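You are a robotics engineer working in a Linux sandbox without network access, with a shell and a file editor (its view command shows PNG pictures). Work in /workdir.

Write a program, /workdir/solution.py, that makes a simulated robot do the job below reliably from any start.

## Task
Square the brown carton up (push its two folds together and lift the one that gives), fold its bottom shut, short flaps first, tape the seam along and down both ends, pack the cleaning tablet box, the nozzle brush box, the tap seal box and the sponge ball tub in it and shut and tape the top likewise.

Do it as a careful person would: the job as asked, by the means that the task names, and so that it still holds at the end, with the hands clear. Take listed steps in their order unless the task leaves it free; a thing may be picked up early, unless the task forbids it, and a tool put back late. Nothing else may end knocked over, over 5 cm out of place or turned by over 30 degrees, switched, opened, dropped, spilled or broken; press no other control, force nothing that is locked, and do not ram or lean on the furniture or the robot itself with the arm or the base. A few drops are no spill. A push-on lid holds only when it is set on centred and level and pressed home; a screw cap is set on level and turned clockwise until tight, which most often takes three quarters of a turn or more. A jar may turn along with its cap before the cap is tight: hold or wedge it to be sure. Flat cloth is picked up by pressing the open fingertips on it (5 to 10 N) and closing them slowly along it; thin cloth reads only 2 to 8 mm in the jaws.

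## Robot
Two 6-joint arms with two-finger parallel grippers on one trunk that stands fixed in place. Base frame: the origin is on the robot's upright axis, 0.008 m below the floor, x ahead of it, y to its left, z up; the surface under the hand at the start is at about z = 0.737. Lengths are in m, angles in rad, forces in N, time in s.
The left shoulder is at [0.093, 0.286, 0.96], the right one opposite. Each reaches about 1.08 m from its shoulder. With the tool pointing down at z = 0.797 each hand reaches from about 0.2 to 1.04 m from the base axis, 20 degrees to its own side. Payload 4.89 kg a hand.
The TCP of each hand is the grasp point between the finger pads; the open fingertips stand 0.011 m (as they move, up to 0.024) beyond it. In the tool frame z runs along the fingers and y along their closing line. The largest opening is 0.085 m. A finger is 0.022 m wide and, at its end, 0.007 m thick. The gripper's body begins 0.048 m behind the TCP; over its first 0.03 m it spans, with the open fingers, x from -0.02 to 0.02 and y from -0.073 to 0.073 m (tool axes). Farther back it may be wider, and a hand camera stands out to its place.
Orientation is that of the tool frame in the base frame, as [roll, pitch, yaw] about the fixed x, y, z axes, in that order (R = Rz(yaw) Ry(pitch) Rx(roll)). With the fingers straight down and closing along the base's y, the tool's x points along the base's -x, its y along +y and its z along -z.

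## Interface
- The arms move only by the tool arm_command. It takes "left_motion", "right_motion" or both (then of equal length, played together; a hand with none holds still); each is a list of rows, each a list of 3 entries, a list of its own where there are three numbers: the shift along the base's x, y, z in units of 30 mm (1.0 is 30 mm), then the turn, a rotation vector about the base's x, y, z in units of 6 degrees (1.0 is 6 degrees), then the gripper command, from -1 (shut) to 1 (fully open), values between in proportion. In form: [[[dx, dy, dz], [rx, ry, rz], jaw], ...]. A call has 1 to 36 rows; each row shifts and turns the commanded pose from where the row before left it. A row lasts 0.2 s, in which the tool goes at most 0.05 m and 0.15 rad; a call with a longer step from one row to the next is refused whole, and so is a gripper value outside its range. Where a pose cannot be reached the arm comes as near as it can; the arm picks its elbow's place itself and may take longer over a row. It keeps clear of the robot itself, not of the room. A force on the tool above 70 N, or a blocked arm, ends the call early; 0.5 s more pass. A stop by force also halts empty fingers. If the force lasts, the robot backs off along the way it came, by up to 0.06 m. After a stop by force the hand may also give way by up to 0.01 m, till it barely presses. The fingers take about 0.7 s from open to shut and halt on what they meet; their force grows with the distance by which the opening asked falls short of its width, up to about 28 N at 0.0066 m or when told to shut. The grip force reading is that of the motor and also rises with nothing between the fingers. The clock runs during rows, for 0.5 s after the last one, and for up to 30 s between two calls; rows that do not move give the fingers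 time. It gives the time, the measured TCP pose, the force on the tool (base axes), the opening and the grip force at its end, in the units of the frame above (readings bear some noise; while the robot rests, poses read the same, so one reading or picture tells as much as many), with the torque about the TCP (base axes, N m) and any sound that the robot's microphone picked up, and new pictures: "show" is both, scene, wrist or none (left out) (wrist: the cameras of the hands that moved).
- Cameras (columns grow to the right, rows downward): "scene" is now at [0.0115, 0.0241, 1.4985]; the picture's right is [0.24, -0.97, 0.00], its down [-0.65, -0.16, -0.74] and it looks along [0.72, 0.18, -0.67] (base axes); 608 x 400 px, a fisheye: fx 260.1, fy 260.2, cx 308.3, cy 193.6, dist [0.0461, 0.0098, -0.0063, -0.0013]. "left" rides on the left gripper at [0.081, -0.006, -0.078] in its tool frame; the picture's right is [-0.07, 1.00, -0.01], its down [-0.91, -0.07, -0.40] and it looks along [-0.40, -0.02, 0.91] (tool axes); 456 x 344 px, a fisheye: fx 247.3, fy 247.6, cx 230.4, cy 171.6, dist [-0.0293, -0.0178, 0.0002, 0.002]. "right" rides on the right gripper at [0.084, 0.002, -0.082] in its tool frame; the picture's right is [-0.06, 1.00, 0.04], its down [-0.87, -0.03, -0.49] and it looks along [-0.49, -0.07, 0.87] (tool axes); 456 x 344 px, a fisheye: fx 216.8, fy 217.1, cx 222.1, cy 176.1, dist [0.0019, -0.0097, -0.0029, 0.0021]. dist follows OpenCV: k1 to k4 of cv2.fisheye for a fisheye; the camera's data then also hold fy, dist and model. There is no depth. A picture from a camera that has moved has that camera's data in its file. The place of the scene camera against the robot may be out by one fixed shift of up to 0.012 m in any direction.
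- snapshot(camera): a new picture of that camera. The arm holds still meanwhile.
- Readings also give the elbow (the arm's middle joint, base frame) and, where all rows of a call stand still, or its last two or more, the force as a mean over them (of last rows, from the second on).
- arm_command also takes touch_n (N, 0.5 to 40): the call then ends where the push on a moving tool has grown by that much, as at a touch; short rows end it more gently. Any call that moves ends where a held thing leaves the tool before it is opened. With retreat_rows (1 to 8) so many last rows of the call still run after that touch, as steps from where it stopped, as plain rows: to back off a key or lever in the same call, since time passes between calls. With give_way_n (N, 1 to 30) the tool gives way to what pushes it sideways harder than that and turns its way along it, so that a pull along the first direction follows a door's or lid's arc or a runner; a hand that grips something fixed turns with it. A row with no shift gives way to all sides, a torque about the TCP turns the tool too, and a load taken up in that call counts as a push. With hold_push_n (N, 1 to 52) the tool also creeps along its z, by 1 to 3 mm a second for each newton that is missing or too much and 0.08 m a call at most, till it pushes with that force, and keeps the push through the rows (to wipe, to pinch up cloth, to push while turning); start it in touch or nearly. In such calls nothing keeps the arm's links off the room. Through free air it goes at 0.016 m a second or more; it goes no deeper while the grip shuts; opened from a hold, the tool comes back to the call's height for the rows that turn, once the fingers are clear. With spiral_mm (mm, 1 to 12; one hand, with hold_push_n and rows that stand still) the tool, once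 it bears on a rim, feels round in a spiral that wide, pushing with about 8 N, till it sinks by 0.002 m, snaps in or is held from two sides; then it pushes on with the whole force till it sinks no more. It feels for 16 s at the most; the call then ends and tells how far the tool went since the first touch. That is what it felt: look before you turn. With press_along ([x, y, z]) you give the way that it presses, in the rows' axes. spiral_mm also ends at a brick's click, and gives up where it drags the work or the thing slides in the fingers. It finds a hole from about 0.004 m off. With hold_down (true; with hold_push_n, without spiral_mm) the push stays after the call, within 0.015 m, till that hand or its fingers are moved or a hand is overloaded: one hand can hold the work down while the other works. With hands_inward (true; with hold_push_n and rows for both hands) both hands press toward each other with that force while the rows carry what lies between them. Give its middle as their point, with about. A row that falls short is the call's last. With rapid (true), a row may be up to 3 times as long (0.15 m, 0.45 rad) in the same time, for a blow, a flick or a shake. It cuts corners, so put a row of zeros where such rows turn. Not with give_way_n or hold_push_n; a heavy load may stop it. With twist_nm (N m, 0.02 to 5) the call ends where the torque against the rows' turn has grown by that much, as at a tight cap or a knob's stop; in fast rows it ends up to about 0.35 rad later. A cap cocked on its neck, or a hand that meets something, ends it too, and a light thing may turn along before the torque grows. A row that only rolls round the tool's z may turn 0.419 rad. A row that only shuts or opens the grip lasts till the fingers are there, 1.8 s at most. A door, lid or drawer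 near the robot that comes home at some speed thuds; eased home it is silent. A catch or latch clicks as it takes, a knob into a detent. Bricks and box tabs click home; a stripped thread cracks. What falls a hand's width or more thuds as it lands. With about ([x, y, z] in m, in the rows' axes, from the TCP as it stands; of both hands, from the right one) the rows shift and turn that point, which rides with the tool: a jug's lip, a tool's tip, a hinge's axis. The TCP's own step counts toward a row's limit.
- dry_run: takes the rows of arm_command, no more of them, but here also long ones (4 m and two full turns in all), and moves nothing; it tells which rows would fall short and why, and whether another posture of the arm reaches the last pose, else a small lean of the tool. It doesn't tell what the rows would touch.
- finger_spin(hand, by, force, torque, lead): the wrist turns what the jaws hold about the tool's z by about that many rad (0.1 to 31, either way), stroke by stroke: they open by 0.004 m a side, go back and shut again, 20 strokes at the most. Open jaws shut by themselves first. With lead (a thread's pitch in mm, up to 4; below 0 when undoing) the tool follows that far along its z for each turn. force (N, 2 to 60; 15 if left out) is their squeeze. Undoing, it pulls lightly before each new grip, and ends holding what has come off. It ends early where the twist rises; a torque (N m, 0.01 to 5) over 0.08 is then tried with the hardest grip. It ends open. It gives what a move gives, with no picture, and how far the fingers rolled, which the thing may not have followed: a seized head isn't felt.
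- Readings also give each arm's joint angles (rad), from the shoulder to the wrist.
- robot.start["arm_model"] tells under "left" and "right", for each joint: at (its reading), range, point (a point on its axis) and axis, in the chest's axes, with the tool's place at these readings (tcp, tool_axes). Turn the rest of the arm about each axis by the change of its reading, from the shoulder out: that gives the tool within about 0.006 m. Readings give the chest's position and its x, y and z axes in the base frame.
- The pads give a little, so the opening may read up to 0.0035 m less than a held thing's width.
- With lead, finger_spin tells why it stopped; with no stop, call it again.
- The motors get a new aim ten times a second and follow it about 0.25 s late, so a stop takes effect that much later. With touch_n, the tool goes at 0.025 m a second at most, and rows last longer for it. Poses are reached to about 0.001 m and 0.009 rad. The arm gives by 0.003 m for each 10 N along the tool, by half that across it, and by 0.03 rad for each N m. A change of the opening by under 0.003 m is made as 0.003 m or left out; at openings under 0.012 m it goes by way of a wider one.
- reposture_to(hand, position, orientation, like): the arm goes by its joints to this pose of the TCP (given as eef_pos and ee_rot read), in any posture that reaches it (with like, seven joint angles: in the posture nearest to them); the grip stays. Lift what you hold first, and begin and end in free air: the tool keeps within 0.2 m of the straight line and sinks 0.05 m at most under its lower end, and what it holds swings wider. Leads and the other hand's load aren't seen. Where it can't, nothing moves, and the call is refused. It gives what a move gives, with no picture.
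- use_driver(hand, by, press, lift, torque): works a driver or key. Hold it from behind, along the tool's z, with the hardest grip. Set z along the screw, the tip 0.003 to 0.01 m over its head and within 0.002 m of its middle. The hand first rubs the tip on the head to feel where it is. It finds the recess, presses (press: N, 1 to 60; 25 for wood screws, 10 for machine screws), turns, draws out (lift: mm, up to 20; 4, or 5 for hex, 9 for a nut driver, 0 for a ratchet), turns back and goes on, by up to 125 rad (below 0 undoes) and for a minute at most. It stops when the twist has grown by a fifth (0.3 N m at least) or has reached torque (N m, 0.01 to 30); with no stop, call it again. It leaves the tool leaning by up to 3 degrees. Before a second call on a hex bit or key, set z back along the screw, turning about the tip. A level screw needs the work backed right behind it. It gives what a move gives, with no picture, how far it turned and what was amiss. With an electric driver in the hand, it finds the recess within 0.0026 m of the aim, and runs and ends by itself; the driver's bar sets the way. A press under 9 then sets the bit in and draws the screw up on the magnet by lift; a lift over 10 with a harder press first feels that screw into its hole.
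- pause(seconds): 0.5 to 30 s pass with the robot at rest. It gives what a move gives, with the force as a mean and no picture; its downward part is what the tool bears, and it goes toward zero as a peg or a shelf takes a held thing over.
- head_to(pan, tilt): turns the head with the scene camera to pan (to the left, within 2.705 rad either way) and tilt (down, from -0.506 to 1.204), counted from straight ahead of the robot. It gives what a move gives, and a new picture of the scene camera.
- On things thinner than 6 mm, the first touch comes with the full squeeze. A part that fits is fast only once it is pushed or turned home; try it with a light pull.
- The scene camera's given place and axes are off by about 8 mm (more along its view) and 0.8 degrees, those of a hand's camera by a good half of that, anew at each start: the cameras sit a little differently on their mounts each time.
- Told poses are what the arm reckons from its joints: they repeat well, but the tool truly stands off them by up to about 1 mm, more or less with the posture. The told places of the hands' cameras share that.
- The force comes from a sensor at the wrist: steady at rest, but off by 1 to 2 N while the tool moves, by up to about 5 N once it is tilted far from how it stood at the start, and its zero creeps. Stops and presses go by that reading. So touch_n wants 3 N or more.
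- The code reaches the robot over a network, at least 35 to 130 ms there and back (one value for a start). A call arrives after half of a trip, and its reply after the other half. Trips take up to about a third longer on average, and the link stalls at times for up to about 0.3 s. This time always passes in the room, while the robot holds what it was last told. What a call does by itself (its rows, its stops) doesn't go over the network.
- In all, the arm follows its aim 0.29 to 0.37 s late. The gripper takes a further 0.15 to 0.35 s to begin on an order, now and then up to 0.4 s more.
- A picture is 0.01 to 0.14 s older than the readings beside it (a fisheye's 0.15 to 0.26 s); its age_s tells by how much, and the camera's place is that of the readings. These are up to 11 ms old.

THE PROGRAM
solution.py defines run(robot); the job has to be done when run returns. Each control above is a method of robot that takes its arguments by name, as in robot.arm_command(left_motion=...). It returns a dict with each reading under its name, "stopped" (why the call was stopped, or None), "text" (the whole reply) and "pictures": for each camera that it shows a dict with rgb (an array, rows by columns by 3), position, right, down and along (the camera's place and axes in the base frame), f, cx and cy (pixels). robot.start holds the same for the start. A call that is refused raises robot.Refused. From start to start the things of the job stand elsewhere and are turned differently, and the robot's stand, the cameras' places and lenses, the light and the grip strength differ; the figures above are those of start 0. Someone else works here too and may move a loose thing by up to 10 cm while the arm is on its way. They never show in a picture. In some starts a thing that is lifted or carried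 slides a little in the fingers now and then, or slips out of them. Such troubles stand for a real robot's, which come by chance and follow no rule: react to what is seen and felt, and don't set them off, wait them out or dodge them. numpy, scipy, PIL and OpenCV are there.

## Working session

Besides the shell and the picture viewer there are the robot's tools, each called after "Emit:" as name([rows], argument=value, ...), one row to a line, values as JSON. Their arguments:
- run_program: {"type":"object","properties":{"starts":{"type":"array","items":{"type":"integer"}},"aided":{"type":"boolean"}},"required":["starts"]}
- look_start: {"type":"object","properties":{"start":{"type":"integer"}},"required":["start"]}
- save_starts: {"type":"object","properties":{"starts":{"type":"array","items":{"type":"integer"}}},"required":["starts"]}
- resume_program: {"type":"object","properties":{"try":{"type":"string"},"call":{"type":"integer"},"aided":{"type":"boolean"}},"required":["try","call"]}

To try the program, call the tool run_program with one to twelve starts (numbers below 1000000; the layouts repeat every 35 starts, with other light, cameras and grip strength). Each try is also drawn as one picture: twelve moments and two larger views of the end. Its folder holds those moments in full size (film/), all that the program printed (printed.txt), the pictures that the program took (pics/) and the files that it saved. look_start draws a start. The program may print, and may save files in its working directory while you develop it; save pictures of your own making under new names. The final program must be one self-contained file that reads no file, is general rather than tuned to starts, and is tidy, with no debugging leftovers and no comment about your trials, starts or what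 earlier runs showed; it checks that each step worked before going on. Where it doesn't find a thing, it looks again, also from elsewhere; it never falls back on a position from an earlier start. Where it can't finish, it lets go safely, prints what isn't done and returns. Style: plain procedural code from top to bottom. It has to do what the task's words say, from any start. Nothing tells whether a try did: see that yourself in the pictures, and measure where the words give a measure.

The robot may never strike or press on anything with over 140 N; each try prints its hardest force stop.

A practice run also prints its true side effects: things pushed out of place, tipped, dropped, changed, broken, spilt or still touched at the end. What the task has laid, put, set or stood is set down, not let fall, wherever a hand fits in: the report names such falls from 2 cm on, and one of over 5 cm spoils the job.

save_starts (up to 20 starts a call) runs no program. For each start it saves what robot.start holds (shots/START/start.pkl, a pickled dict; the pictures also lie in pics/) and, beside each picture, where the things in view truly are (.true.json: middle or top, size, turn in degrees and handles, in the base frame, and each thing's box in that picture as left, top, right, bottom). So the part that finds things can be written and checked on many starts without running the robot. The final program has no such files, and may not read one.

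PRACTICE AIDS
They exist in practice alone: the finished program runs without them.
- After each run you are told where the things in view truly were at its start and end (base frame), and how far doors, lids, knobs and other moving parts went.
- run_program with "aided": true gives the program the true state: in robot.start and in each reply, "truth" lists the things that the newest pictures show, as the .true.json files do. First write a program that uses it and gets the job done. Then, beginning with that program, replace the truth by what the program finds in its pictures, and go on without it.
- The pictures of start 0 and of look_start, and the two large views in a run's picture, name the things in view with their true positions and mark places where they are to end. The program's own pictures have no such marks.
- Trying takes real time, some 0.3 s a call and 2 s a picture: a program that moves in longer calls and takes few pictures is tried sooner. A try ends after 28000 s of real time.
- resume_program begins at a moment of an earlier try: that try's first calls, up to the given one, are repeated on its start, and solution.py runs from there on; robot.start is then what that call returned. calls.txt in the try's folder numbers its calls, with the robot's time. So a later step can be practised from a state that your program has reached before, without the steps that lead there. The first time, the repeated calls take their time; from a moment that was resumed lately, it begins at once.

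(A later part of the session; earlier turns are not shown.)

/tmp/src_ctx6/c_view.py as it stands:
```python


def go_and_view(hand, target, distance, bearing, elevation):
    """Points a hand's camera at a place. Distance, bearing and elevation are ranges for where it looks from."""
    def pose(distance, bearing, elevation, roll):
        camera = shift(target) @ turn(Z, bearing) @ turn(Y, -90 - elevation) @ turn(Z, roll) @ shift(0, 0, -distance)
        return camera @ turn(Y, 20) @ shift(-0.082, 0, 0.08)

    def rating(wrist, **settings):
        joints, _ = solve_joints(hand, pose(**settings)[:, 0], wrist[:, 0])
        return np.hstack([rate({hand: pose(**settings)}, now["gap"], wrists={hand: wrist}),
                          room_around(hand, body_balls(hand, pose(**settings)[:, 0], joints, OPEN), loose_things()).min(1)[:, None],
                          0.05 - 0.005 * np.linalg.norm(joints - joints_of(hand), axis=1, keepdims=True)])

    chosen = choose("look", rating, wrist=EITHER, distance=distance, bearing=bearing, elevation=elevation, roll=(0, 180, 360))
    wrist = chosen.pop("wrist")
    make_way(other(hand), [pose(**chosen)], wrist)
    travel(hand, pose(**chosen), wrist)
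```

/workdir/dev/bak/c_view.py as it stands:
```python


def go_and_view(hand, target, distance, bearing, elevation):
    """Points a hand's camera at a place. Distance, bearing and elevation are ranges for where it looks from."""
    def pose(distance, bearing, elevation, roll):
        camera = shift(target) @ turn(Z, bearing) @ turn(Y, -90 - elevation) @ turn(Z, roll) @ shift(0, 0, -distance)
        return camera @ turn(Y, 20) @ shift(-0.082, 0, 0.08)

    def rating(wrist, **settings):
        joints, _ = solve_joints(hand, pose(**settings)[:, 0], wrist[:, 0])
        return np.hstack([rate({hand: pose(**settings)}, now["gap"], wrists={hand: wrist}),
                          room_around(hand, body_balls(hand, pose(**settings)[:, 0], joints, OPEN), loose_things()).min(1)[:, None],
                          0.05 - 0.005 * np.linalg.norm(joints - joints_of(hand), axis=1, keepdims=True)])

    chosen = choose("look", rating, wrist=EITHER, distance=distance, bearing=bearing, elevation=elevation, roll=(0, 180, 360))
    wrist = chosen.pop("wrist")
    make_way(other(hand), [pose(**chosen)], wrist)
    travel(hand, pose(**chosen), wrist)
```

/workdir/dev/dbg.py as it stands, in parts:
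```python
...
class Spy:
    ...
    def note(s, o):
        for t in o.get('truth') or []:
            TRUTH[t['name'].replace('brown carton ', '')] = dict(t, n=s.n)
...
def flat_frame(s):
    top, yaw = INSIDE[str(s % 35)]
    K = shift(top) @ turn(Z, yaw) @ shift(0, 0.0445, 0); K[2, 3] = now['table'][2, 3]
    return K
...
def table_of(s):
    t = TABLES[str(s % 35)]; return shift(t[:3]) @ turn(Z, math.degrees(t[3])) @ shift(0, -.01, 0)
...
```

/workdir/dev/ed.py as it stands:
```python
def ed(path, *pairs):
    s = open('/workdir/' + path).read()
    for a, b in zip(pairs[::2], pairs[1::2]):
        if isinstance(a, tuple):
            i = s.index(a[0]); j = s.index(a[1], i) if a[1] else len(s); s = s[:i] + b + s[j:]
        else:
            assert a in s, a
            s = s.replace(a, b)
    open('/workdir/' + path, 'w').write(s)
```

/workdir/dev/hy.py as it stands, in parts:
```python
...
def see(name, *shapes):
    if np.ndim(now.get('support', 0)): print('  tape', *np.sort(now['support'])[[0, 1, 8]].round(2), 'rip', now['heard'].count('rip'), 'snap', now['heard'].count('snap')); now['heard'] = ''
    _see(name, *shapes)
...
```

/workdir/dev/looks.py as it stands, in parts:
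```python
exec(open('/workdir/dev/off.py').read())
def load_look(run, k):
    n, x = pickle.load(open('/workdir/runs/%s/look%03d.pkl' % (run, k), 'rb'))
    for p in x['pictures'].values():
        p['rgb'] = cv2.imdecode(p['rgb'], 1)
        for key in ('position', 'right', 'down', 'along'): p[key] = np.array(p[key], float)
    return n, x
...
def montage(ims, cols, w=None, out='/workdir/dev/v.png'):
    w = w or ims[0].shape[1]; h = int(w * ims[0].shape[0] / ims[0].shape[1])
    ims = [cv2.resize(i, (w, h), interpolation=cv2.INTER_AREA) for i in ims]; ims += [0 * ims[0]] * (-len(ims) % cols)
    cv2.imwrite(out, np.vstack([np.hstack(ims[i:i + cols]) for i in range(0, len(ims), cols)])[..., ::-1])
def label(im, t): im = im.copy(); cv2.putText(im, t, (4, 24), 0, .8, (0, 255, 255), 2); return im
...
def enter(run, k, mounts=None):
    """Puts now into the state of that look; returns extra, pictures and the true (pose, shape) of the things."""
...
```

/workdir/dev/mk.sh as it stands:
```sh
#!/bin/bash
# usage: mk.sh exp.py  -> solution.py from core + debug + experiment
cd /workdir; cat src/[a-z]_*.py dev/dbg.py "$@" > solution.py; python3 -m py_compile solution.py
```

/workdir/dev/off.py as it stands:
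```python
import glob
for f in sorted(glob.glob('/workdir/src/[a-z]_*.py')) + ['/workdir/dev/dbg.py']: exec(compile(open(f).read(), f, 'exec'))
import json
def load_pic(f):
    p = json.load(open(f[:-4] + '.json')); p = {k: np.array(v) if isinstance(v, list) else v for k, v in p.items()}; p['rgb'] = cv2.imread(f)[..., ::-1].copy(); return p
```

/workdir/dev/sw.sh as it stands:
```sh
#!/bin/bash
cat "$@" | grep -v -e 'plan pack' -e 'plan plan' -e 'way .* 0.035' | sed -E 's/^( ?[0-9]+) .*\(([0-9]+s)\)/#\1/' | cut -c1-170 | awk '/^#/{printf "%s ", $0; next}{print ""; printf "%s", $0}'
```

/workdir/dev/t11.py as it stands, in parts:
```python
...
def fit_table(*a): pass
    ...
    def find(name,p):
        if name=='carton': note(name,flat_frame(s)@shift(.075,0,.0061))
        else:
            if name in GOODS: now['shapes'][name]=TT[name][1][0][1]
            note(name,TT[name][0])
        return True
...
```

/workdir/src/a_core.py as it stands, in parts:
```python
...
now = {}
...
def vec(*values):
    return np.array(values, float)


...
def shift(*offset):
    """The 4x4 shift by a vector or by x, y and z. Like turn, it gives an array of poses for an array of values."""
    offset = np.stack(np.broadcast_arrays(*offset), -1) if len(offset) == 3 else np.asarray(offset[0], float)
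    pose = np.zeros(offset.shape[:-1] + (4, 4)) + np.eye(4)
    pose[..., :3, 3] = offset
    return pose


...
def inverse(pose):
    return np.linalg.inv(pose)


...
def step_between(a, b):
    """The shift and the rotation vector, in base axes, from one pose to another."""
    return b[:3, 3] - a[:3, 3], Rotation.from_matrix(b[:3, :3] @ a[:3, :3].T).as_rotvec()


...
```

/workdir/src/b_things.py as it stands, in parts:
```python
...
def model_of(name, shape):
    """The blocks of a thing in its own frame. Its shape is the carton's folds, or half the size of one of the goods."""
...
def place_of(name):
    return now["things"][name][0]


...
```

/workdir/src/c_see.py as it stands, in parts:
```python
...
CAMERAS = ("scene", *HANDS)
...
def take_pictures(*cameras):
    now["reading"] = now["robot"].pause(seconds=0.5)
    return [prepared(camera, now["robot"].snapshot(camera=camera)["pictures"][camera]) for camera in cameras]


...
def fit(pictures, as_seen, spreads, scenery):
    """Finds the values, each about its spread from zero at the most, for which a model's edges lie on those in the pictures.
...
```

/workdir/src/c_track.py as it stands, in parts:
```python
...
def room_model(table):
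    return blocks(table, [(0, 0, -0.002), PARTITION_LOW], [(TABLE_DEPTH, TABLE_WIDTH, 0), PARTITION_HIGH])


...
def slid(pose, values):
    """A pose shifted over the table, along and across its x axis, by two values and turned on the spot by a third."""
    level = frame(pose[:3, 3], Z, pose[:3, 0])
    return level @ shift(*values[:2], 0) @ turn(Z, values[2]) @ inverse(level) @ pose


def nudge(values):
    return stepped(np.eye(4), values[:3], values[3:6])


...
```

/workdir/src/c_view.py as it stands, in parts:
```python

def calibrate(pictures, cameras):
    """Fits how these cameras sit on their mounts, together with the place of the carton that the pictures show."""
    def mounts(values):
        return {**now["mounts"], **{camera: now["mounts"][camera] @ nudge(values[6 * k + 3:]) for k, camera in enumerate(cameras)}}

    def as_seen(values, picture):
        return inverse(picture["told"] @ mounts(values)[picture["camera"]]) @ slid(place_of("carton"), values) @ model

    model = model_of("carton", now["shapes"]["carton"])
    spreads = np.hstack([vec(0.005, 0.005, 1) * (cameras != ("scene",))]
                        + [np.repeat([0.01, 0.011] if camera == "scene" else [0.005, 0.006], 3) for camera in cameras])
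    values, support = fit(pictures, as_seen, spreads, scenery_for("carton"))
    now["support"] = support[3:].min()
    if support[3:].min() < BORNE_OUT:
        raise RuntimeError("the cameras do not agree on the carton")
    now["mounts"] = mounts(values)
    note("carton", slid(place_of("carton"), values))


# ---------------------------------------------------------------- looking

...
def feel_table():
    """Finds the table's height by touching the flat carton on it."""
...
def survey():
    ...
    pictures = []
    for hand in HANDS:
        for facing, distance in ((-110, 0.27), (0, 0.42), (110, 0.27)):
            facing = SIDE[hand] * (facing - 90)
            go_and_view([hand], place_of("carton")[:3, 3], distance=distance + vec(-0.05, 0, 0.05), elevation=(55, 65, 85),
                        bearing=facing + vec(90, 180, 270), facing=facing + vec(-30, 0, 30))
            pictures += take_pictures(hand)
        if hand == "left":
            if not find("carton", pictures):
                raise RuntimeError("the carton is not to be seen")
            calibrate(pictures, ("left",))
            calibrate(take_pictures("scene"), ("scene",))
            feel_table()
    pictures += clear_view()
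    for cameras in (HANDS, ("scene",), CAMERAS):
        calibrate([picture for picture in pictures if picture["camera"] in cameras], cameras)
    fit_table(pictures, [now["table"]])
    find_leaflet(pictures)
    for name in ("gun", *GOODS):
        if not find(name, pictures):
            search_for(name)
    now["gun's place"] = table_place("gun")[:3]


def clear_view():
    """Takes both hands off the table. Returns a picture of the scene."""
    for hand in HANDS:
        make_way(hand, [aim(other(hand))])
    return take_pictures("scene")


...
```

Emit:
run_program(starts=[22,7,15,29], aided=true)

```text
start 22: the program ran to its end; ended at 142 s after 73 calls; force stops 0; side effects: none; picture: runs/078_start22/film.png
truly, at the start (base frame, m): brown carton middle [0.558, -0.098, 0.73], turned -117.0 degrees; cleaning tablet box middle [0.842, 0.036, 0.745], turned 64.0 degrees; brown carton inside top [0.518, -0.078, 0.807], turned -117.0 degrees; nozzle brush box middle [0.618, 0.096, 0.742], turned 154.0 degrees; tap seal box middle [0.765, 0.122, 0.742], turned 70.0 degrees; sponge ball tub middle [0.654, 0.258, 0.745], turned -111.0 degrees; brown carton back top flap middle [0.569, -0.272, 0.739], turned to 0.0 degrees (shut 90.0, open 0.0); brown carton front top flap middle [0.637, -0.138, 0.73], turned to 0.0 degrees (shut 90.0, open 0.0); brown carton left top flap middle [0.65, -0.105, 0.737], turned to 0.0 degrees (shut 90.0, open 0.0); brown carton back wall middle [0.49, -0.232, 0.739], turned to 178.0 degrees (shut 90.0, open 0.0); brown carton left wall middle [0.574, -0.067, 0.737], turned to 2.0 degrees (shut 90.0, open 0.0); brown carton back bottom flap middle [0.411, -0.192, 0.739], turned to 0.0 degrees (shut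 90.0, open 0.0); brown carton front bottom flap middle [0.479, -0.058, 0.73], turned to 0.0 degrees (shut 90.0, open 0.0); brown carton left bottom flap middle [0.498, -0.028, 0.737], turned to 0.0 degrees (shut 90.0, open 0.0); carton leaflet middle [0.908, -0.309, 0.861], turned -123.0 degrees; red tape gun middle [0.48, -0.425, 0.757], turned -30.0 degrees
truly, at the end (base frame, m): cleaning tablet box middle [0.842, 0.036, 0.745], turned 64.0 degrees; brown carton inside top [0.518, -0.078, 0.807], turned -117.0 degrees; nozzle brush box middle [0.618, 0.096, 0.742], turned 154.0 degrees; tap seal box middle [0.765, 0.122, 0.742], turned 70.0 degrees; sponge ball tub middle [0.654, 0.258, 0.745], turned -111.0 degrees; brown carton back wall middle [0.49, -0.232, 0.739], turned to 178.0 degrees (shut 90.0, open 0.0); brown carton left wall middle [0.574, -0.067, 0.737], turned to 2.0 degrees (shut 90.0, open 0.0); brown carton front bottom flap middle [0.479, -0.058, 0.73], turned to 0.0 degrees (shut 90.0, open 0.0); brown carton left bottom flap middle [0.498, -0.028, 0.737], turned to 0.0 degrees (shut 90.0, open 0.0); brown carton back bottom flap middle [0.411, -0.192, 0.739], turned to 0.0 degrees (shut 90.0, open 0.0); brown carton front top flap middle [0.637, -0.138, 0.73], turned to 0.0 degrees (shut 90.0, open 0.0); brown carton left top flap middle [0.65, -0.105, 0.737], turned to 0.0 degrees (shut 90.0, open 0.0); brown carton back top flap middle [0.569, -0.272, 0.739], turned to 0.0 degrees (shut 90.0, open 0.0); red tape gun middle [0.48, -0.425, 0.757], turned -30.0 degrees; carton leaflet middle [0.908, -0.309, 0.861], turned -123.0 degrees
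truly, parts that move: brown carton back top flap turns from 90 (shut) to 0 (open) degrees: 0 at the start, 0 to 0 on the way, 0 at the end; brown carton front top flap turns from 90 (shut) to 0 (open) degrees: 0 at the start, 0 to 0 on the way, 0 at the end; brown carton left top flap turns from 90 (shut) to 0 (open) degrees: 0 at the start, 0 to 0 on the way, 0 at the end; brown carton back wall turns from 90 (shut) to 0 (open) degrees: 178 at the start, 178 to 178 on the way, 178 at the end; brown carton left wall turns from 90 (shut) to 0 (open) degrees: 2 at the start, 2 to 2 on the way, 2 at the end; brown carton back bottom flap turns from 90 (shut) to 0 (open) degrees: 0 at the start, 0 to 0 on the way, 0 at the end; brown carton front bottom flap turns from 90 (shut) to 0 (open) degrees: 0 at the start, 0 to 0 on the way, 0 at the end; brown carton left bottom flap turns from 90 (shut) to 0 (open) degrees: 0 at the start, 0 to 0 on the way, 0 at the end
S0@1   L5 car 0.33
[16] L5 survey Trouble while finding the things: the carton is not to be seen
  L10 car 0.32
[34] L10 survey Trouble while finding the things: the carton is not to be seen
  L15 car 0.32
[52] L15 survey Trouble while finding the things: the carton is not to be seen
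  L20 car 0.33
[70] L20 survey Trouble while finding the things: the carton is not to be seen
Not done: finding the things, laying out the work, laying the tape gun ready, squaring the carton, standing it bottom up, folding the bottom, taping the bottom, turning the carton over, packing the goods, folding the top, taping the top, putting the tape gun back, taking the hands away

start 7: the program ran to its end; ended at 141 s after 73 calls; force stops 0; side effects: none; picture: runs/078_start7/film.png
truly, at the start (base frame, m): cleaning tablet box middle [0.759, 0.135, 0.74], turned -9.0 degrees; brown carton inside top [0.745, -0.065, 0.802], turned -144.0 degrees; nozzle brush box middle [0.959, 0.034, 0.737], turned -26.0 degrees; tap seal box middle [0.856, 0.078, 0.737], turned 88.0 degrees; sponge ball tub middle [0.845, 0.208, 0.743], turned 69.0 degrees; brown carton back wall middle [0.651, -0.19, 0.735], turned to 178.0 degrees (shut 90.0, open 0.0); brown carton back bottom flap middle [0.598, -0.118, 0.735], turned to 0.0 degrees (shut 90.0, open 0.0); brown carton right bottom flap middle [0.572, -0.142, 0.728], turned to -0.0 degrees (shut 90.0, open 0.0); brown carton back top flap middle [0.703, -0.262, 0.735], turned to 0.0 degrees (shut 90.0, open 0.0); red tape gun middle [0.464, -0.308, 0.753], turned -54.0 degrees; brown carton front bottom flap middle [0.719, -0.03, 0.725], turned to 0.0 degrees (shut 90.0, open 0.0); brown carton left wall middle [0.8, -0.081, 0.732], turned to 2.0 degrees (shut 90.0, open 0.0); brown carton front top flap middle [0.824, -0.173, 0.725], turned to 0.0 degrees (shut 90.0, open 0.0); brown carton left bottom flap middle [0.75, -0.012, 0.732], turned to 0.0 degrees (shut 90.0, open 0.0); carton leaflet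 middle [0.815, -0.452, 0.856], turned -130.0 degrees; brown carton left top flap middle [0.85, -0.149, 0.732], turned to 0.0 degrees (shut 90.0, open 0.0)
truly, at the end (base frame, m): cleaning tablet box middle [0.759, 0.135, 0.74], turned -9.0 degrees; brown carton inside top [0.745, -0.065, 0.802], turned -144.0 degrees; nozzle brush box middle [0.959, 0.034, 0.737], turned -26.0 degrees; tap seal box middle [0.856, 0.078, 0.737], turned 88.0 degrees; sponge ball tub middle [0.845, 0.208, 0.743], turned 69.0 degrees; brown carton back wall middle [0.651, -0.19, 0.735], turned to 178.0 degrees (shut 90.0, open 0.0); brown carton back bottom flap middle [0.598, -0.118, 0.735], turned to 0.0 degrees (shut 90.0, open 0.0); brown carton back top flap middle [0.703, -0.262, 0.735], turned to 0.0 degrees (shut 90.0, open 0.0); brown carton front bottom flap middle [0.719, -0.03, 0.725], turned to 0.0 degrees (shut 90.0, open 0.0); brown carton left wall middle [0.8, -0.081, 0.732], turned to 2.0 degrees (shut 90.0, open 0.0); brown carton left bottom flap middle [0.75, -0.012, 0.732], turned to 0.0 degrees (shut 90.0, open 0.0); brown carton front top flap middle [0.824, -0.173, 0.725], turned to 0.0 degrees (shut 90.0, open 0.0); brown carton left top flap middle [0.85, -0.149, 0.732], turned to 0.0 degrees (shut 90.0, open 0.0); red tape gun middle [0.464, -0.308, 0.753], turned -54.0 degrees; carton leaflet middle [0.815, -0.452, 0.856], turned -130.0 degrees
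truly, parts that move: brown carton back wall turns from 90 (shut) to 0 (open) degrees: 178 at the start, 178 to 178 on the way, 178 at the end; brown carton back bottom flap turns from 90 (shut) to 0 (open) degrees: 0 at the start, 0 to 0 on the way, 0 at the end; brown carton right bottom flap turns from 90 (shut) to 0 (open) degrees: -0 at the start, -0 to -0 on the way, -0 at the end; brown carton back top flap turns from 90 (shut) to 0 (open) degrees: 0 at the start, 0 to 0 on the way, 0 at the end; brown carton front bottom flap turns from 90 (shut) to 0 (open) degrees: 0 at the start, 0 to 0 on the way, 0 at the end; brown carton left wall turns from 90 (shut) to 0 (open) degrees: 2 at the start, 2 to 2 on the way, 2 at the end; brown carton front top flap turns from 90 (shut) to 0 (open) degrees: 0 at the start, 0 to 0 on the way, 0 at the end; brown carton left bottom flap turns from 90 (shut) to 0 (open) degrees: 0 at the start, 0 to 0 on the way, 0 at the end
S0@1   L5 car 0.28
[16] L5 survey Trouble while finding the things: the carton is not to be seen
  L10 car 0.27
[34] L10 survey Trouble while finding the things: the carton is not to be seen
  L15 car 0.27
[52] L15 survey Trouble while finding the things: the carton is not to be seen
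  L20 car 0.26
[70] L20 survey Trouble while finding the things: the carton is not to be seen
Not done: finding the things, laying out the work, laying the tape gun ready, squaring the carton, standing it bottom up, folding the bottom, taping the bottom, turning the carton over, packing the goods, folding the top, taping the top, putting the tape gun back, taking the hands away

start 15: the program ran to its end; ended at 142 s after 73 calls; force stops 0; side effects: none; picture: runs/078_start15/film.png
truly, at the start (base frame, m): brown carton middle [0.659, 0.02, 0.726], turned -123.0 degrees; cleaning tablet box middle [0.756, 0.165, 0.74], turned 132.0 degrees; brown carton inside top [0.622, 0.045, 0.803], turned -123.0 degrees; nozzle brush box middle [0.878, 0.058, 0.737], turned 121.0 degrees; tap seal box middle [0.856, -0.13, 0.737], turned 156.0 degrees; sponge ball tub middle [0.936, 0.152, 0.742], turned 150.0 degrees; red tape gun middle [0.486, -0.338, 0.753], turned 4.0 degrees; brown carton back bottom flap middle [0.503, -0.056, 0.735], turned to 0.0 degrees (shut 90.0, open 0.0); brown carton back wall middle [0.577, -0.105, 0.735], turned to 178.0 degrees (shut 90.0, open 0.0); brown carton back top flap middle [0.651, -0.154, 0.735], turned to 0.0 degrees (shut 90.0, open 0.0); brown carton left bottom flap middle [0.607, 0.096, 0.733], turned to 0.0 degrees (shut 90.0, open 0.0); brown carton front bottom flap middle [0.585, 0.069, 0.726], turned to 0.0 degrees (shut 90.0, open 0.0); brown carton left wall middle [0.679, 0.05, 0.733], turned to 2.0 degrees (shut 90.0, open 0.0); brown carton left top flap middle [0.75, 0.003, 0.733], turned to 0.0 degrees (shut 90.0, open 0.0)
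truly, at the end (base frame, m): cleaning tablet box middle [0.756, 0.165, 0.74], turned 132.0 degrees; brown carton inside top [0.622, 0.045, 0.803], turned -123.0 degrees; nozzle brush box middle [0.878, 0.058, 0.737], turned 121.0 degrees; tap seal box middle [0.856, -0.13, 0.737], turned 156.0 degrees; sponge ball tub middle [0.936, 0.152, 0.742], turned 150.0 degrees; brown carton back wall middle [0.577, -0.105, 0.735], turned to 178.0 degrees (shut 90.0, open 0.0); brown carton back bottom flap middle [0.503, -0.056, 0.735], turned to 0.0 degrees (shut 90.0, open 0.0); brown carton front bottom flap middle [0.585, 0.069, 0.726], turned to 0.0 degrees (shut 90.0, open 0.0); brown carton left wall middle [0.679, 0.05, 0.733], turned to 2.0 degrees (shut 90.0, open 0.0); brown carton left bottom flap middle [0.607, 0.096, 0.733], turned to 0.0 degrees (shut 90.0, open 0.0); brown carton back top flap middle [0.651, -0.154, 0.735], turned to 0.0 degrees (shut 90.0, open 0.0); brown carton front top flap middle [0.734, -0.028, 0.726], turned to 0.0 degrees (shut 90.0, open 0.0); brown carton left top flap middle [0.75, 0.003, 0.733], turned to 0.0 degrees (shut 90.0, open 0.0); red tape gun middle [0.486, -0.338, 0.753], turned 4.0 degrees
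truly, parts that move: brown carton back bottom flap turns from 90 (shut) to 0 (open) degrees: 0 at the start, 0 to 0 on the way, 0 at the end; brown carton back wall turns from 90 (shut) to 0 (open) degrees: 178 at the start, 178 to 178 on the way, 178 at the end; brown carton back top flap turns from 90 (shut) to 0 (open) degrees: 0 at the start, 0 to 0 on the way, 0 at the end; brown carton left bottom flap turns from 90 (shut) to 0 (open) degrees: 0 at the start, 0 to 0 on the way, 0 at the end; brown carton front bottom flap turns from 90 (shut) to 0 (open) degrees: 0 at the start, 0 to 0 on the way, 0 at the end; brown carton left wall turns from 90 (shut) to 0 (open) degrees: 2 at the start, 2 to 2 on the way, 2 at the end; brown carton left top flap turns from 90 (shut) to 0 (open) degrees: 0 at the start, 0 to 0 on the way, 0 at the end; brown carton front top flap turns from 90 (shut) to 0 (open) degrees: 0 at the start, 0 to 0 on the way, 0 at the end
S0@1   [7] model: ['right part -0.003'] travel 630
  L5 car 0.45
[16] L5 survey Trouble while finding the things: the carton is not to be seen
  L10 car 0.44
[34] L10 survey Trouble while finding the things: the carton is not to be seen
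  L15 car 0.47
[52] L15 survey Trouble while finding the things: the carton is not to be seen
  L20 car 0.44
[70] L20 survey Trouble while finding the things: the carton is not to be seen
Not done: finding the things, laying out the work, laying the tape gun ready, squaring the carton, standing it bottom up, folding the bottom, taping the bottom, turning the carton over, packing the goods, folding the top, taping the top, putting the tape gun back, taking the hands away

start 29: the program ran to its end; ended at 150 s after 74 calls; force stops 0; side effects: none; picture: runs/078_start29/film.png
truly, at the start (base frame, m): cleaning tablet box middle [0.864, 0.469, 0.741], turned 51.0 degrees; brown carton inside top [0.63, 0.285, 0.805], turned -134.0 degrees; nozzle brush box middle [0.817, 0.379, 0.739], turned 126.0 degrees; tap seal box middle [0.698, 0.475, 0.739], turned -58.0 degrees; sponge ball tub middle [0.76, 0.536, 0.745], turned 80.0 degrees; red tape gun middle [0.546, -0.096, 0.755], turned -16.0 degrees; brown carton back wall middle [0.558, 0.145, 0.737], turned to 178.0 degrees (shut 90.0, open 0.0); brown carton back top flap middle [0.623, 0.084, 0.737], turned to 0.0 degrees (shut 90.0, open 0.0); brown carton left bottom flap middle [0.625, 0.338, 0.735], turned to 0.0 degrees (shut 90.0, open 0.0); brown carton right bottom flap middle [0.473, 0.179, 0.731], turned to -0.0 degrees (shut 90.0, open 0.0); brown carton front bottom flap middle [0.598, 0.315, 0.728], turned to 0.0 degrees (shut 90.0, open 0.0); brown carton back bottom flap middle [0.494, 0.207, 0.737], turned to 0.0 degrees (shut 90.0, open 0.0); brown carton left wall middle [0.686, 0.279, 0.735], turned to 2.0 degrees (shut 90.0, open 0.0)
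truly, at the end (base frame, m): cleaning tablet box middle [0.864, 0.469, 0.741], turned 51.0 degrees; brown carton inside top [0.63, 0.285, 0.805], turned -134.0 degrees; nozzle brush box middle [0.817, 0.379, 0.739], turned 126.0 degrees; tap seal box middle [0.698, 0.475, 0.739], turned -58.0 degrees; sponge ball tub middle [0.76, 0.536, 0.745], turned 80.0 degrees; brown carton back wall middle [0.558, 0.145, 0.737], turned to 178.0 degrees (shut 90.0, open 0.0); brown carton back bottom flap middle [0.494, 0.207, 0.737], turned to 0.0 degrees (shut 90.0, open 0.0); brown carton front bottom flap middle [0.598, 0.315, 0.728], turned to 0.0 degrees (shut 90.0, open 0.0); brown carton back top flap middle [0.623, 0.084, 0.737], turned to 0.0 degrees (shut 90.0, open 0.0); brown carton left wall middle [0.686, 0.279, 0.735], turned to 2.0 degrees (shut 90.0, open 0.0); brown carton left bottom flap middle [0.625, 0.338, 0.735], turned to 0.0 degrees (shut 90.0, open 0.0); brown carton front top flap middle [0.726, 0.192, 0.728], turned to 0.0 degrees (shut 90.0, open 0.0); brown carton left top flap middle [0.748, 0.22, 0.735], turned to 0.0 degrees (shut 90.0, open 0.0); red tape gun middle [0.546, -0.096, 0.755], turned -16.0 degrees
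truly, parts that move: brown carton back wall turns from 90 (shut) to 0 (open) degrees: 178 at the start, 178 to 178 on the way, 178 at the end; brown carton back top flap turns from 90 (shut) to 0 (open) degrees: 0 at the start, 0 to 0 on the way, 0 at the end; brown carton left bottom flap turns from 90 (shut) to 0 (open) degrees: 0 at the start, 0 to 0 on the way, 0 at the end; brown carton right bottom flap turns from 90 (shut) to 0 (open) degrees: -0 at the start, -0 to -0 on the way, -0 at the end; brown carton front bottom flap turns from 90 (shut) to 0 (open) degrees: 0 at the start, 0 to 0 on the way, 0 at the end; brown carton back bottom flap turns from 90 (shut) to 0 (open) degrees: 0 at the start, 0 to 0 on the way, 0 at the end; brown carton left wall turns from 90 (shut) to 0 (open) degrees: 2 at the start, 2 to 2 on the way, 2 at the end; brown carton front top flap turns from 90 (shut) to 0 (open) degrees: 0 at the start, 0 to 0 on the way, 0 at the end
S0@1   [7] model: ['right part 0.010'] travel 630
  L5 car 0.40
[17] L5 survey Trouble while finding the things: the carton is not to be seen
  L10 car 0.42
[35] L10 survey Trouble while finding the things: the carton is not to be seen
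  L15 car 0.41
[53] L15 survey Trouble while finding the things: the carton is not to be seen
  L20 car 0.42
[71] L20 survey Trouble while finding the things: the carton is not to be seen
Not done: finding the things, laying out the work, laying the tape gun ready, squaring the carton, standing it bottom up, folding the bottom, taping the bottom, turning the carton over, packing the goods, folding the top, taping the top, putting the tape gun back, taking the hands away
```

```bash
cd /workdir && python3 - <<'EOF'
import sys; sys.path.insert(0,'/workdir/dev')
from ed import ed
ed('src/c_view.py',('def calibrate','# ------'),'''def calibrate(pictures, cameras, height_spread=0.0):
    """Fits how these cameras sit on their mounts, together with the flat carton's place, its way round and its height."""
    def mounts(values):
        return {**now["mounts"], **{camera: nudge(values[6 * k + 4:]) for k, camera in enumerate(cameras)}}

    def carton(values):
        return shift(0, 0, values[3]) @ slid(place_of("carton"), values)

    def as_seen(values, picture):
        return inverse(picture["told"] @ mounts(values)[picture["camera"]]) @ carton(values) @ model

    def fit_from(values):
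        for scale, free in ((2, 0), (1, 1), (0.5, 1)):
            spreads = np.r_[scale * vec(0.008, 0.008, 1.5, height_spread), free * mount_spreads]
            change, support = fit(pictures, lambda v, picture: as_seen(values + v, picture), spreads, room_model(now["table"] @ shift(0, 0, -0.03)))
            values = values + change
        return support[4:].mean(), values

    model = model_of("carton", now["shapes"]["carton"])
    mount_spreads = np.repeat([(0.01, 0.011) if camera == "scene" else (0.005, 0.006) for camera in cameras], 3)
    fits = [fit_from(np.r_[0, 0, yaw, 0, 0 * mount_spreads]) for yaw in (0, 180)]
    now["support"] = [round(float(found[0]), 2) for found in fits]
    support, values = max(fits, key=lambda found: found[0])
    if support < BORNE_OUT:
        raise RuntimeError("the pictures do not agree on the carton")
    now["mounts"], now["table"] = mounts(values), shift(0, 0, values[3]) @ now["table"]
    note("carton", carton(values))


''',('            if not find("carton", pictures):','    fit_table(pictures, [now'),'''            calibrate(pictures + take_pictures("scene"), ("scene", "left"), 0.006)
            feel_table()
    pictures += clear_view()
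    calibrate(pictures, CAMERAS)
''')
EOF
cat > /tmp/a.py <<'EOF'
exec(open('/workdir/dev/looks.py').read())
def mt(c): d,r=step_between(np.eye(4),now['mounts'][c]); return '%s %.1f %.1f %.1f|%.2f %.2f %.2f'%(c[0],*d*1000,*np.degrees(r))
BORNE_OUT=0
for s in (22,7,15,29):
    r='078_start%d'%s; P=sum([enter(r,k)[1] for k in (2,3,4,5)],[]); T=flat_frame(s)@shift(.075,0,.0061); t=time.time()
    for h in (.006,0):
        calibrate(P,('scene','left'),h); d,a=step_between(T,place_of('carton')); print(s,now['support'],(d*1000).round(1),round(np.degrees(a[2]),1),mt('left'),mt('scene'),'%ds'%(time.time()-t))
        rise=shift(0,0,table_of(s)[2,3]-now['table'][2,3]); now['table']=rise@now['table']; note('carton',rise@place_of('carton'))
EOF
export OMP_NUM_THREADS=1 OPENBLAS_NUM_THREADS=1; python3 /tmp/a.py
```

```text
22 [0.81, 0.58] [ 2.   0.8 -0.4] 0.3 l 0.8 4.4 8.7|-0.24 -0.17 0.08 s 12.6 4.2 1.1|-0.41 0.46 -0.20 2s
22 [0.81, 0.57] [ 2.3  0.3 -3. ] 0.5 l 0.0 3.4 11.2|-0.27 -0.02 -0.05 s 13.3 5.3 3.3|-0.44 0.43 -0.33 5s
7 [0.83, 0.62] [ 1.1 -0.6 -9.2] 0.4 l 0.9 2.2 -7.1|-0.15 0.20 -0.20 s -6.6 2.9 5.0|-0.13 -0.04 0.53 2s
7 [0.83, 0.62] [ 0.8 -0.3 -7. ] 0.3 l 1.7 3.1 -9.2|-0.13 0.08 -0.14 s -7.3 2.3 3.3|-0.10 -0.02 0.59 5s
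15 [0.81, 0.62] [ 0.6  0.3 -6.9] -0.1 l 3.6 -2.7 2.3|0.39 0.06 -0.17 s 10.9 -2.4 -2.7|-0.63 -0.21 0.56 2s
15 [0.81, 0.61] [ 0.6  0.3 -7. ] -0.1 l 3.6 -2.8 2.4|0.38 0.07 -0.20 s 11.1 -2.4 -2.5|-0.63 -0.22 0.55 5s
29 [0.8, 0.59] [ 0.4 -0.5 -3.8] 0.1 l -1.1 -2.3 -5.6|-0.13 0.15 -0.05 s -3.3 -0.0 -2.1|-0.15 -0.05 -0.29 2s
29 [0.81, 0.6] [ 0.4 -0.6 -5. ] 0.2 l -1.3 -3.0 -4.5|-0.17 0.21 -0.09 s -2.9 0.3 -1.4|-0.17 -0.07 -0.33 5s
```

```bash
cd /workdir && sed -i "s/if np.ndim(now.get('support', 0)): print/if np.size(now.get('support', 0)) > 2: print/" dev/hy.py && dev/mk.sh dev/hy.py
```

```text
(no output)
```

Emit:
run_program(starts=[22], aided=true)

```text
start 22: the program ran to its end; ended at 328 s after 142 calls; force stops 0; side effects: none; picture: runs/079_start22/film.png
truly, at the start (base frame, m): brown carton middle [0.558, -0.098, 0.73], turned -117.0 degrees; cleaning tablet box middle [0.842, 0.036, 0.745], turned 64.0 degrees; brown carton inside top [0.518, -0.078, 0.807], turned -117.0 degrees; nozzle brush box middle [0.618, 0.096, 0.742], turned 154.0 degrees; tap seal box middle [0.765, 0.122, 0.742], turned 70.0 degrees; sponge ball tub middle [0.654, 0.258, 0.745], turned -111.0 degrees; brown carton back top flap middle [0.569, -0.272, 0.739], turned to 0.0 degrees (shut 90.0, open 0.0); brown carton front top flap middle [0.637, -0.138, 0.73], turned to 0.0 degrees (shut 90.0, open 0.0); brown carton left top flap middle [0.65, -0.105, 0.737], turned to 0.0 degrees (shut 90.0, open 0.0); brown carton back wall middle [0.49, -0.232, 0.739], turned to 178.0 degrees (shut 90.0, open 0.0); brown carton left wall middle [0.574, -0.067, 0.737], turned to 2.0 degrees (shut 90.0, open 0.0); brown carton back bottom flap middle [0.411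, -0.192, 0.739], turned to 0.0 degrees (shut 90.0, open 0.0); brown carton front bottom flap middle [0.479, -0.058, 0.73], turned to 0.0 degrees (shut 90.0, open 0.0); brown carton left bottom flap middle [0.498, -0.028, 0.737], turned to 0.0 degrees (shut 90.0, open 0.0); carton leaflet middle [0.908, -0.309, 0.861], turned -123.0 degrees; red tape gun middle [0.48, -0.425, 0.757], turned -30.0 degrees
truly, at the end (base frame, m): brown carton middle [0.482, -0.299, 0.855], turned 22.0 degrees; cleaning tablet box middle [0.842, 0.036, 0.745], turned 64.0 degrees; brown carton inside top [0.453, -0.228, 0.899], turned 22.0 degrees; nozzle brush box middle [0.618, 0.096, 0.742], turned 154.0 degrees; tap seal box middle [0.765, 0.122, 0.742], turned 70.0 degrees; sponge ball tub middle [0.654, 0.258, 0.745], turned -111.0 degrees; brown carton right bottom flap middle [0.575, -0.182, 0.94], turned to 0.0 degrees (shut 90.0, open 0.0); brown carton back bottom flap middle [0.46, -0.146, 0.944], turned to -1.5 degrees (shut 90.0, open 0.0); brown carton right wall middle [0.575, -0.181, 0.855], turned to 75.5 degrees (shut 90.0, open 0.0); brown carton back wall middle [0.46, -0.147, 0.855], turned to 104.5 degrees (shut 90.0, open 0.0); brown carton front bottom flap middle [0.482, -0.299, 0.944], turned to 0.0 degrees (shut 90.0, open 0.0); brown carton right top flap middle [0.575, -0.182, 0.77], turned to -0.0 degrees (shut 90.0, open 0.0); brown carton left bottom flap middle [0.367, -0.265, 0.94], turned to -0.0 degrees (shut 90.0, open 0.0); brown carton back top flap middle [0.46, -0.147, 0.766], turned to -0.0 degrees (shut 90.0, open 0.0); brown carton left wall middle [0.367, -0.265, 0.855], turned to 75.5 degrees (shut 90.0, open 0.0); brown carton front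 top flap middle [0.482, -0.299, 0.766], turned to 0.1 degrees (shut 90.0, open 0.0)
truly, parts that move: brown carton back top flap turns from 90 (shut) to 0 (open) degrees: 0 at the start, 0 to 0.1 on the way, -0 at the end; brown carton front top flap turns from 90 (shut) to 0 (open) degrees: 0 at the start, 0 to 0.1 on the way, 0.1 at the end; brown carton left top flap turns from 90 (shut) to 0 (open) degrees: 0 at the start, 0 to 0 on the way, -0 at the end; brown carton back wall turns from 90 (shut) to 0 (open) degrees: 178 at the start, 45 to 178 on the way, 104.5 at the end; brown carton left wall turns from 90 (shut) to 0 (open) degrees: 2 at the start, 2 to 135 on the way, 75.5 at the end; brown carton back bottom flap turns from 90 (shut) to 0 (open) degrees: 0 at the start, -1.6 to 0.1 on the way, -1.5 at the end; brown carton front bottom flap turns from 90 (shut) to 0 (open) degrees: 0 at the start, 0 to 0 on the way, 0 at the end; brown carton left bottom flap turns from 90 (shut) to 0 (open) degrees: 0 at the start, 0 to 0 on the way, -0 at the end
S0@1   L11 lea 0.39
table 0.7287
S1@46   plan lay_out_work  0.011@3/4 x=0.11 y=0.08 yaw=-23 | 0l.room=0.011@1
S2@47 S3@62   [103] STOP stopped in row 3 (right hand): the held thing left the tool; the commanded pose is now the measured one
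  L17 car 0.73 moved(20 -4 -0|2)
S4@112   L19 car 0.70 moved(8 -31 0|18) ERR(2 -2 0|0)
  plan clamp_and_move  0.003@1/9 lrock=-21 llean=31 lcame=1 rrock=-59 rlean=28 rcame=1 | 0r.work=0.003@3 0r.joints=0.003@1
[131] L19 <lambda>/stand_up/slide_carton/clamp_and_move/choose Trouble while standing it bottom up: there is no room to clamp the carton
  plan clamp_and_move  0.003@1/9 lrock=-21 llean=31 lcame=1 rrock=-59 rlean=28 rcame=1 | 0r.work=0.003@3 0r.joints=0.003@1
[134] L19 <lambda>/stand_up/slide_carton/clamp_and_move/choose Trouble while standing it bottom up: there is no room to clamp the carton
  plan clamp_and_move  0.003@1/9 lrock=-21 llean=31 lcame=1 rrock=-59 rlean=28 rcame=1 | 0r.work=0.003@3 0r.joints=0.003@1
[137] L19 <lambda>/stand_up/slide_carton/clamp_and_move/choose Trouble while standing it bottom up: there is no room to clamp the carton
  plan clamp_and_move  0.003@1/9 lrock=-21 llean=31 lcame=1 rrock=-59 rlean=28 rcame=1 | 0r.work=0.003@3 0r.joints=0.003@1
[140] L19 <lambda>/stand_up/slide_carton/clamp_and_move/choose Trouble while standing it bottom up: there is no room to clamp the carton
Not done: standing it bottom up, folding the bottom, taping the bottom, turning the carton over, packing the goods, folding the top, taping the top, putting the tape gun back, taking the hands away
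```

```bash
cd /workdir; dev/sw.sh /tmp/sw3.txt | grep -v 'left body' | cut -c1-200 | head -40
```

```text
# 0 # 1 # 2 # 3 # 4 # 5 # 6 # 7 # 8 # 9 #10 #11 
  [2] model: ['right part 0.005'] travel 223#12 
  [245] model: ['right reach 0.000'] travel 223#13 #14 #15 
  [2] model: ['right part -0.003'] travel 223#16 
  [2] model: ['right part 0.008'] travel 223#17 #18 #19 
  [2] model: ['right part 0.007'] travel 223
  [101] model: ['arms 0.006'] draw_tape 135
  [104] model: ['right reach 0.002'] draw_tape 137
  [247] model: ['right reach 0.002'] travel 223#20 #21 #22 
  plan lay_out_work  0.011@3/4 x=0.11 y=0.08 yaw=-20 | 0l.room=0.011@1
```

```bash
cd /workdir && cat > dev/lk.py <<'EOF'
exec(open('/workdir/dev/looks.py').read())
ims=[]
for a in sys.argv[2:]:
    n,x=load_look(sys.argv[1],int(a[:-1])); c=dict(s='scene',l='left',r='right')[a[-1]]; im=x['pictures'][c]['rgb']
    ims.append(label(cv2.resize(im[75:285,170:448],(456,344),interpolation=cv2.INTER_CUBIC) if c=='scene' else im,a))
montage(ims,min(len(ims),4),400)
EOF
python3 dev/lk.py 079_start22 16s 17s 17r 18s 18r 19s 19r; sed -n '104,128p' runs/079_start22/calls.txt | cut -c1-110
```

```text
104 235.0 s arm_command
105 242.5 s arm_command
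106 244.8 s arm_command
107 257.4 s pause
108 261.4 s arm_command
109 262.4 s pause
110 262.5 s snapshot
111 262.6 s snapshot
112 264.0 s pause
113 267.7 s arm_command
114 275.7 s arm_command
115 280.2 s arm_command
116 281.3 s pause
117 281.4 s snapshot
118 281.5 s snapshot
119 283.7 s arm_command
120 285.6 s arm_command
121 286.9 s arm_command
122 295.4 s arm_command
123 300.6 s arm_command
124 303.1 s arm_command
125 305.0 s arm_command
126 307.1 s arm_command
127 308.6 s arm_command
128 309.7 s pauseTraceback (most recent call last):
  File "/workdir/dev/lk.py", line 4, in <module>
    n,x=load_look(sys.argv[1],int(a[:-1])); c=dict(s='scene',l='left',r='right')[a[-1]]; im=x['pictures'][c]['rgb']
                                                                                            ~~~~~~~~~~~~~^^^
KeyError: 'right'
```

View /workdir/dev/v.png

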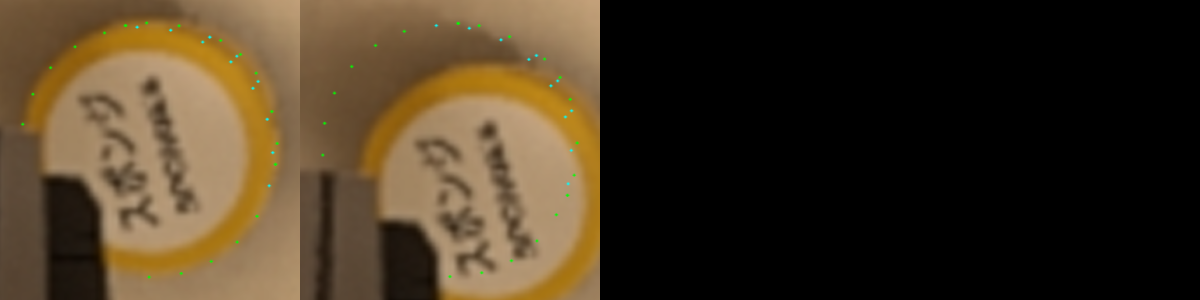

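```bash
cd /workdir && wc -l src/*.py && cat dev/sw.sh && dev/sw.sh /tmp/sw3.txt | tail -40; pgrep -af t11
```

```text
  285 src/a_core.py
  122 src/b_things.py
  255 src/c_plan.py
  136 src/c_see.py
  152 src/c_track.py
  143 src/c_view.py
  154 src/d_carry.py
  180 src/e_turn.py
  123 src/f_fold.py
  173 src/g_tape.py
   80 src/i_pack.py
   59 src/z_run.py
 1862 total
#!/bin/bash
cat "$@" | grep -v -e 'plan pack' -e 'plan plan' -e 'way .* 0.035' | sed -E 's/^( ?[0-9]+) .*\(([0-9]+s)\)/#\1/' | cut -c1-170 | awk '/^#/{printf "%s ", $0; next}{print ""; printf "%s", $0}'
# 0 # 1 # 2 # 3 # 4 # 5 # 6 # 7 # 8 # 9 #10 #11 
  [2] model: ['right part 0.005'] travel 223#12 
  [245] model: ['right reach 0.000'] travel 223#13 #14 #15 
  [2] model: ['right part -0.003'] travel 223#16 
  [2] model: ['right part 0.008'] travel 223#17 #18 #19 
  [2] model: ['right part 0.007'] travel 223
  [101] model: ['arms 0.006'] draw_tape 135
  [104] model: ['right reach 0.002'] draw_tape 137
  [247] model: ['right reach 0.002'] travel 223#20 #21 #22 
  plan lay_out_work  0.011@3/4 x=0.11 y=0.08 yaw=-20 | 0l.room=0.011@1
  [71] model: ['left body 0.011'] take 68
  [72] model: ['left body 0.011'] set_gaps 263
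  [93] model: ['left body 0.011'] put 101
  [94] model: ['left body 0.011'] set_gaps 263
  [200] model: ['left body 0.011'] take 68
  [201] model: ['left body 0.011'] set_gaps 263
  [223] model: ['left body 0.011'] put 101
  [224] model: ['left body 0.011'] set_gaps 263#23 #24 #25 #26 #27 #28 #29 #30 
  [2] model: ['right part -0.003'] travel 223#31 #32 #33 #34 
```

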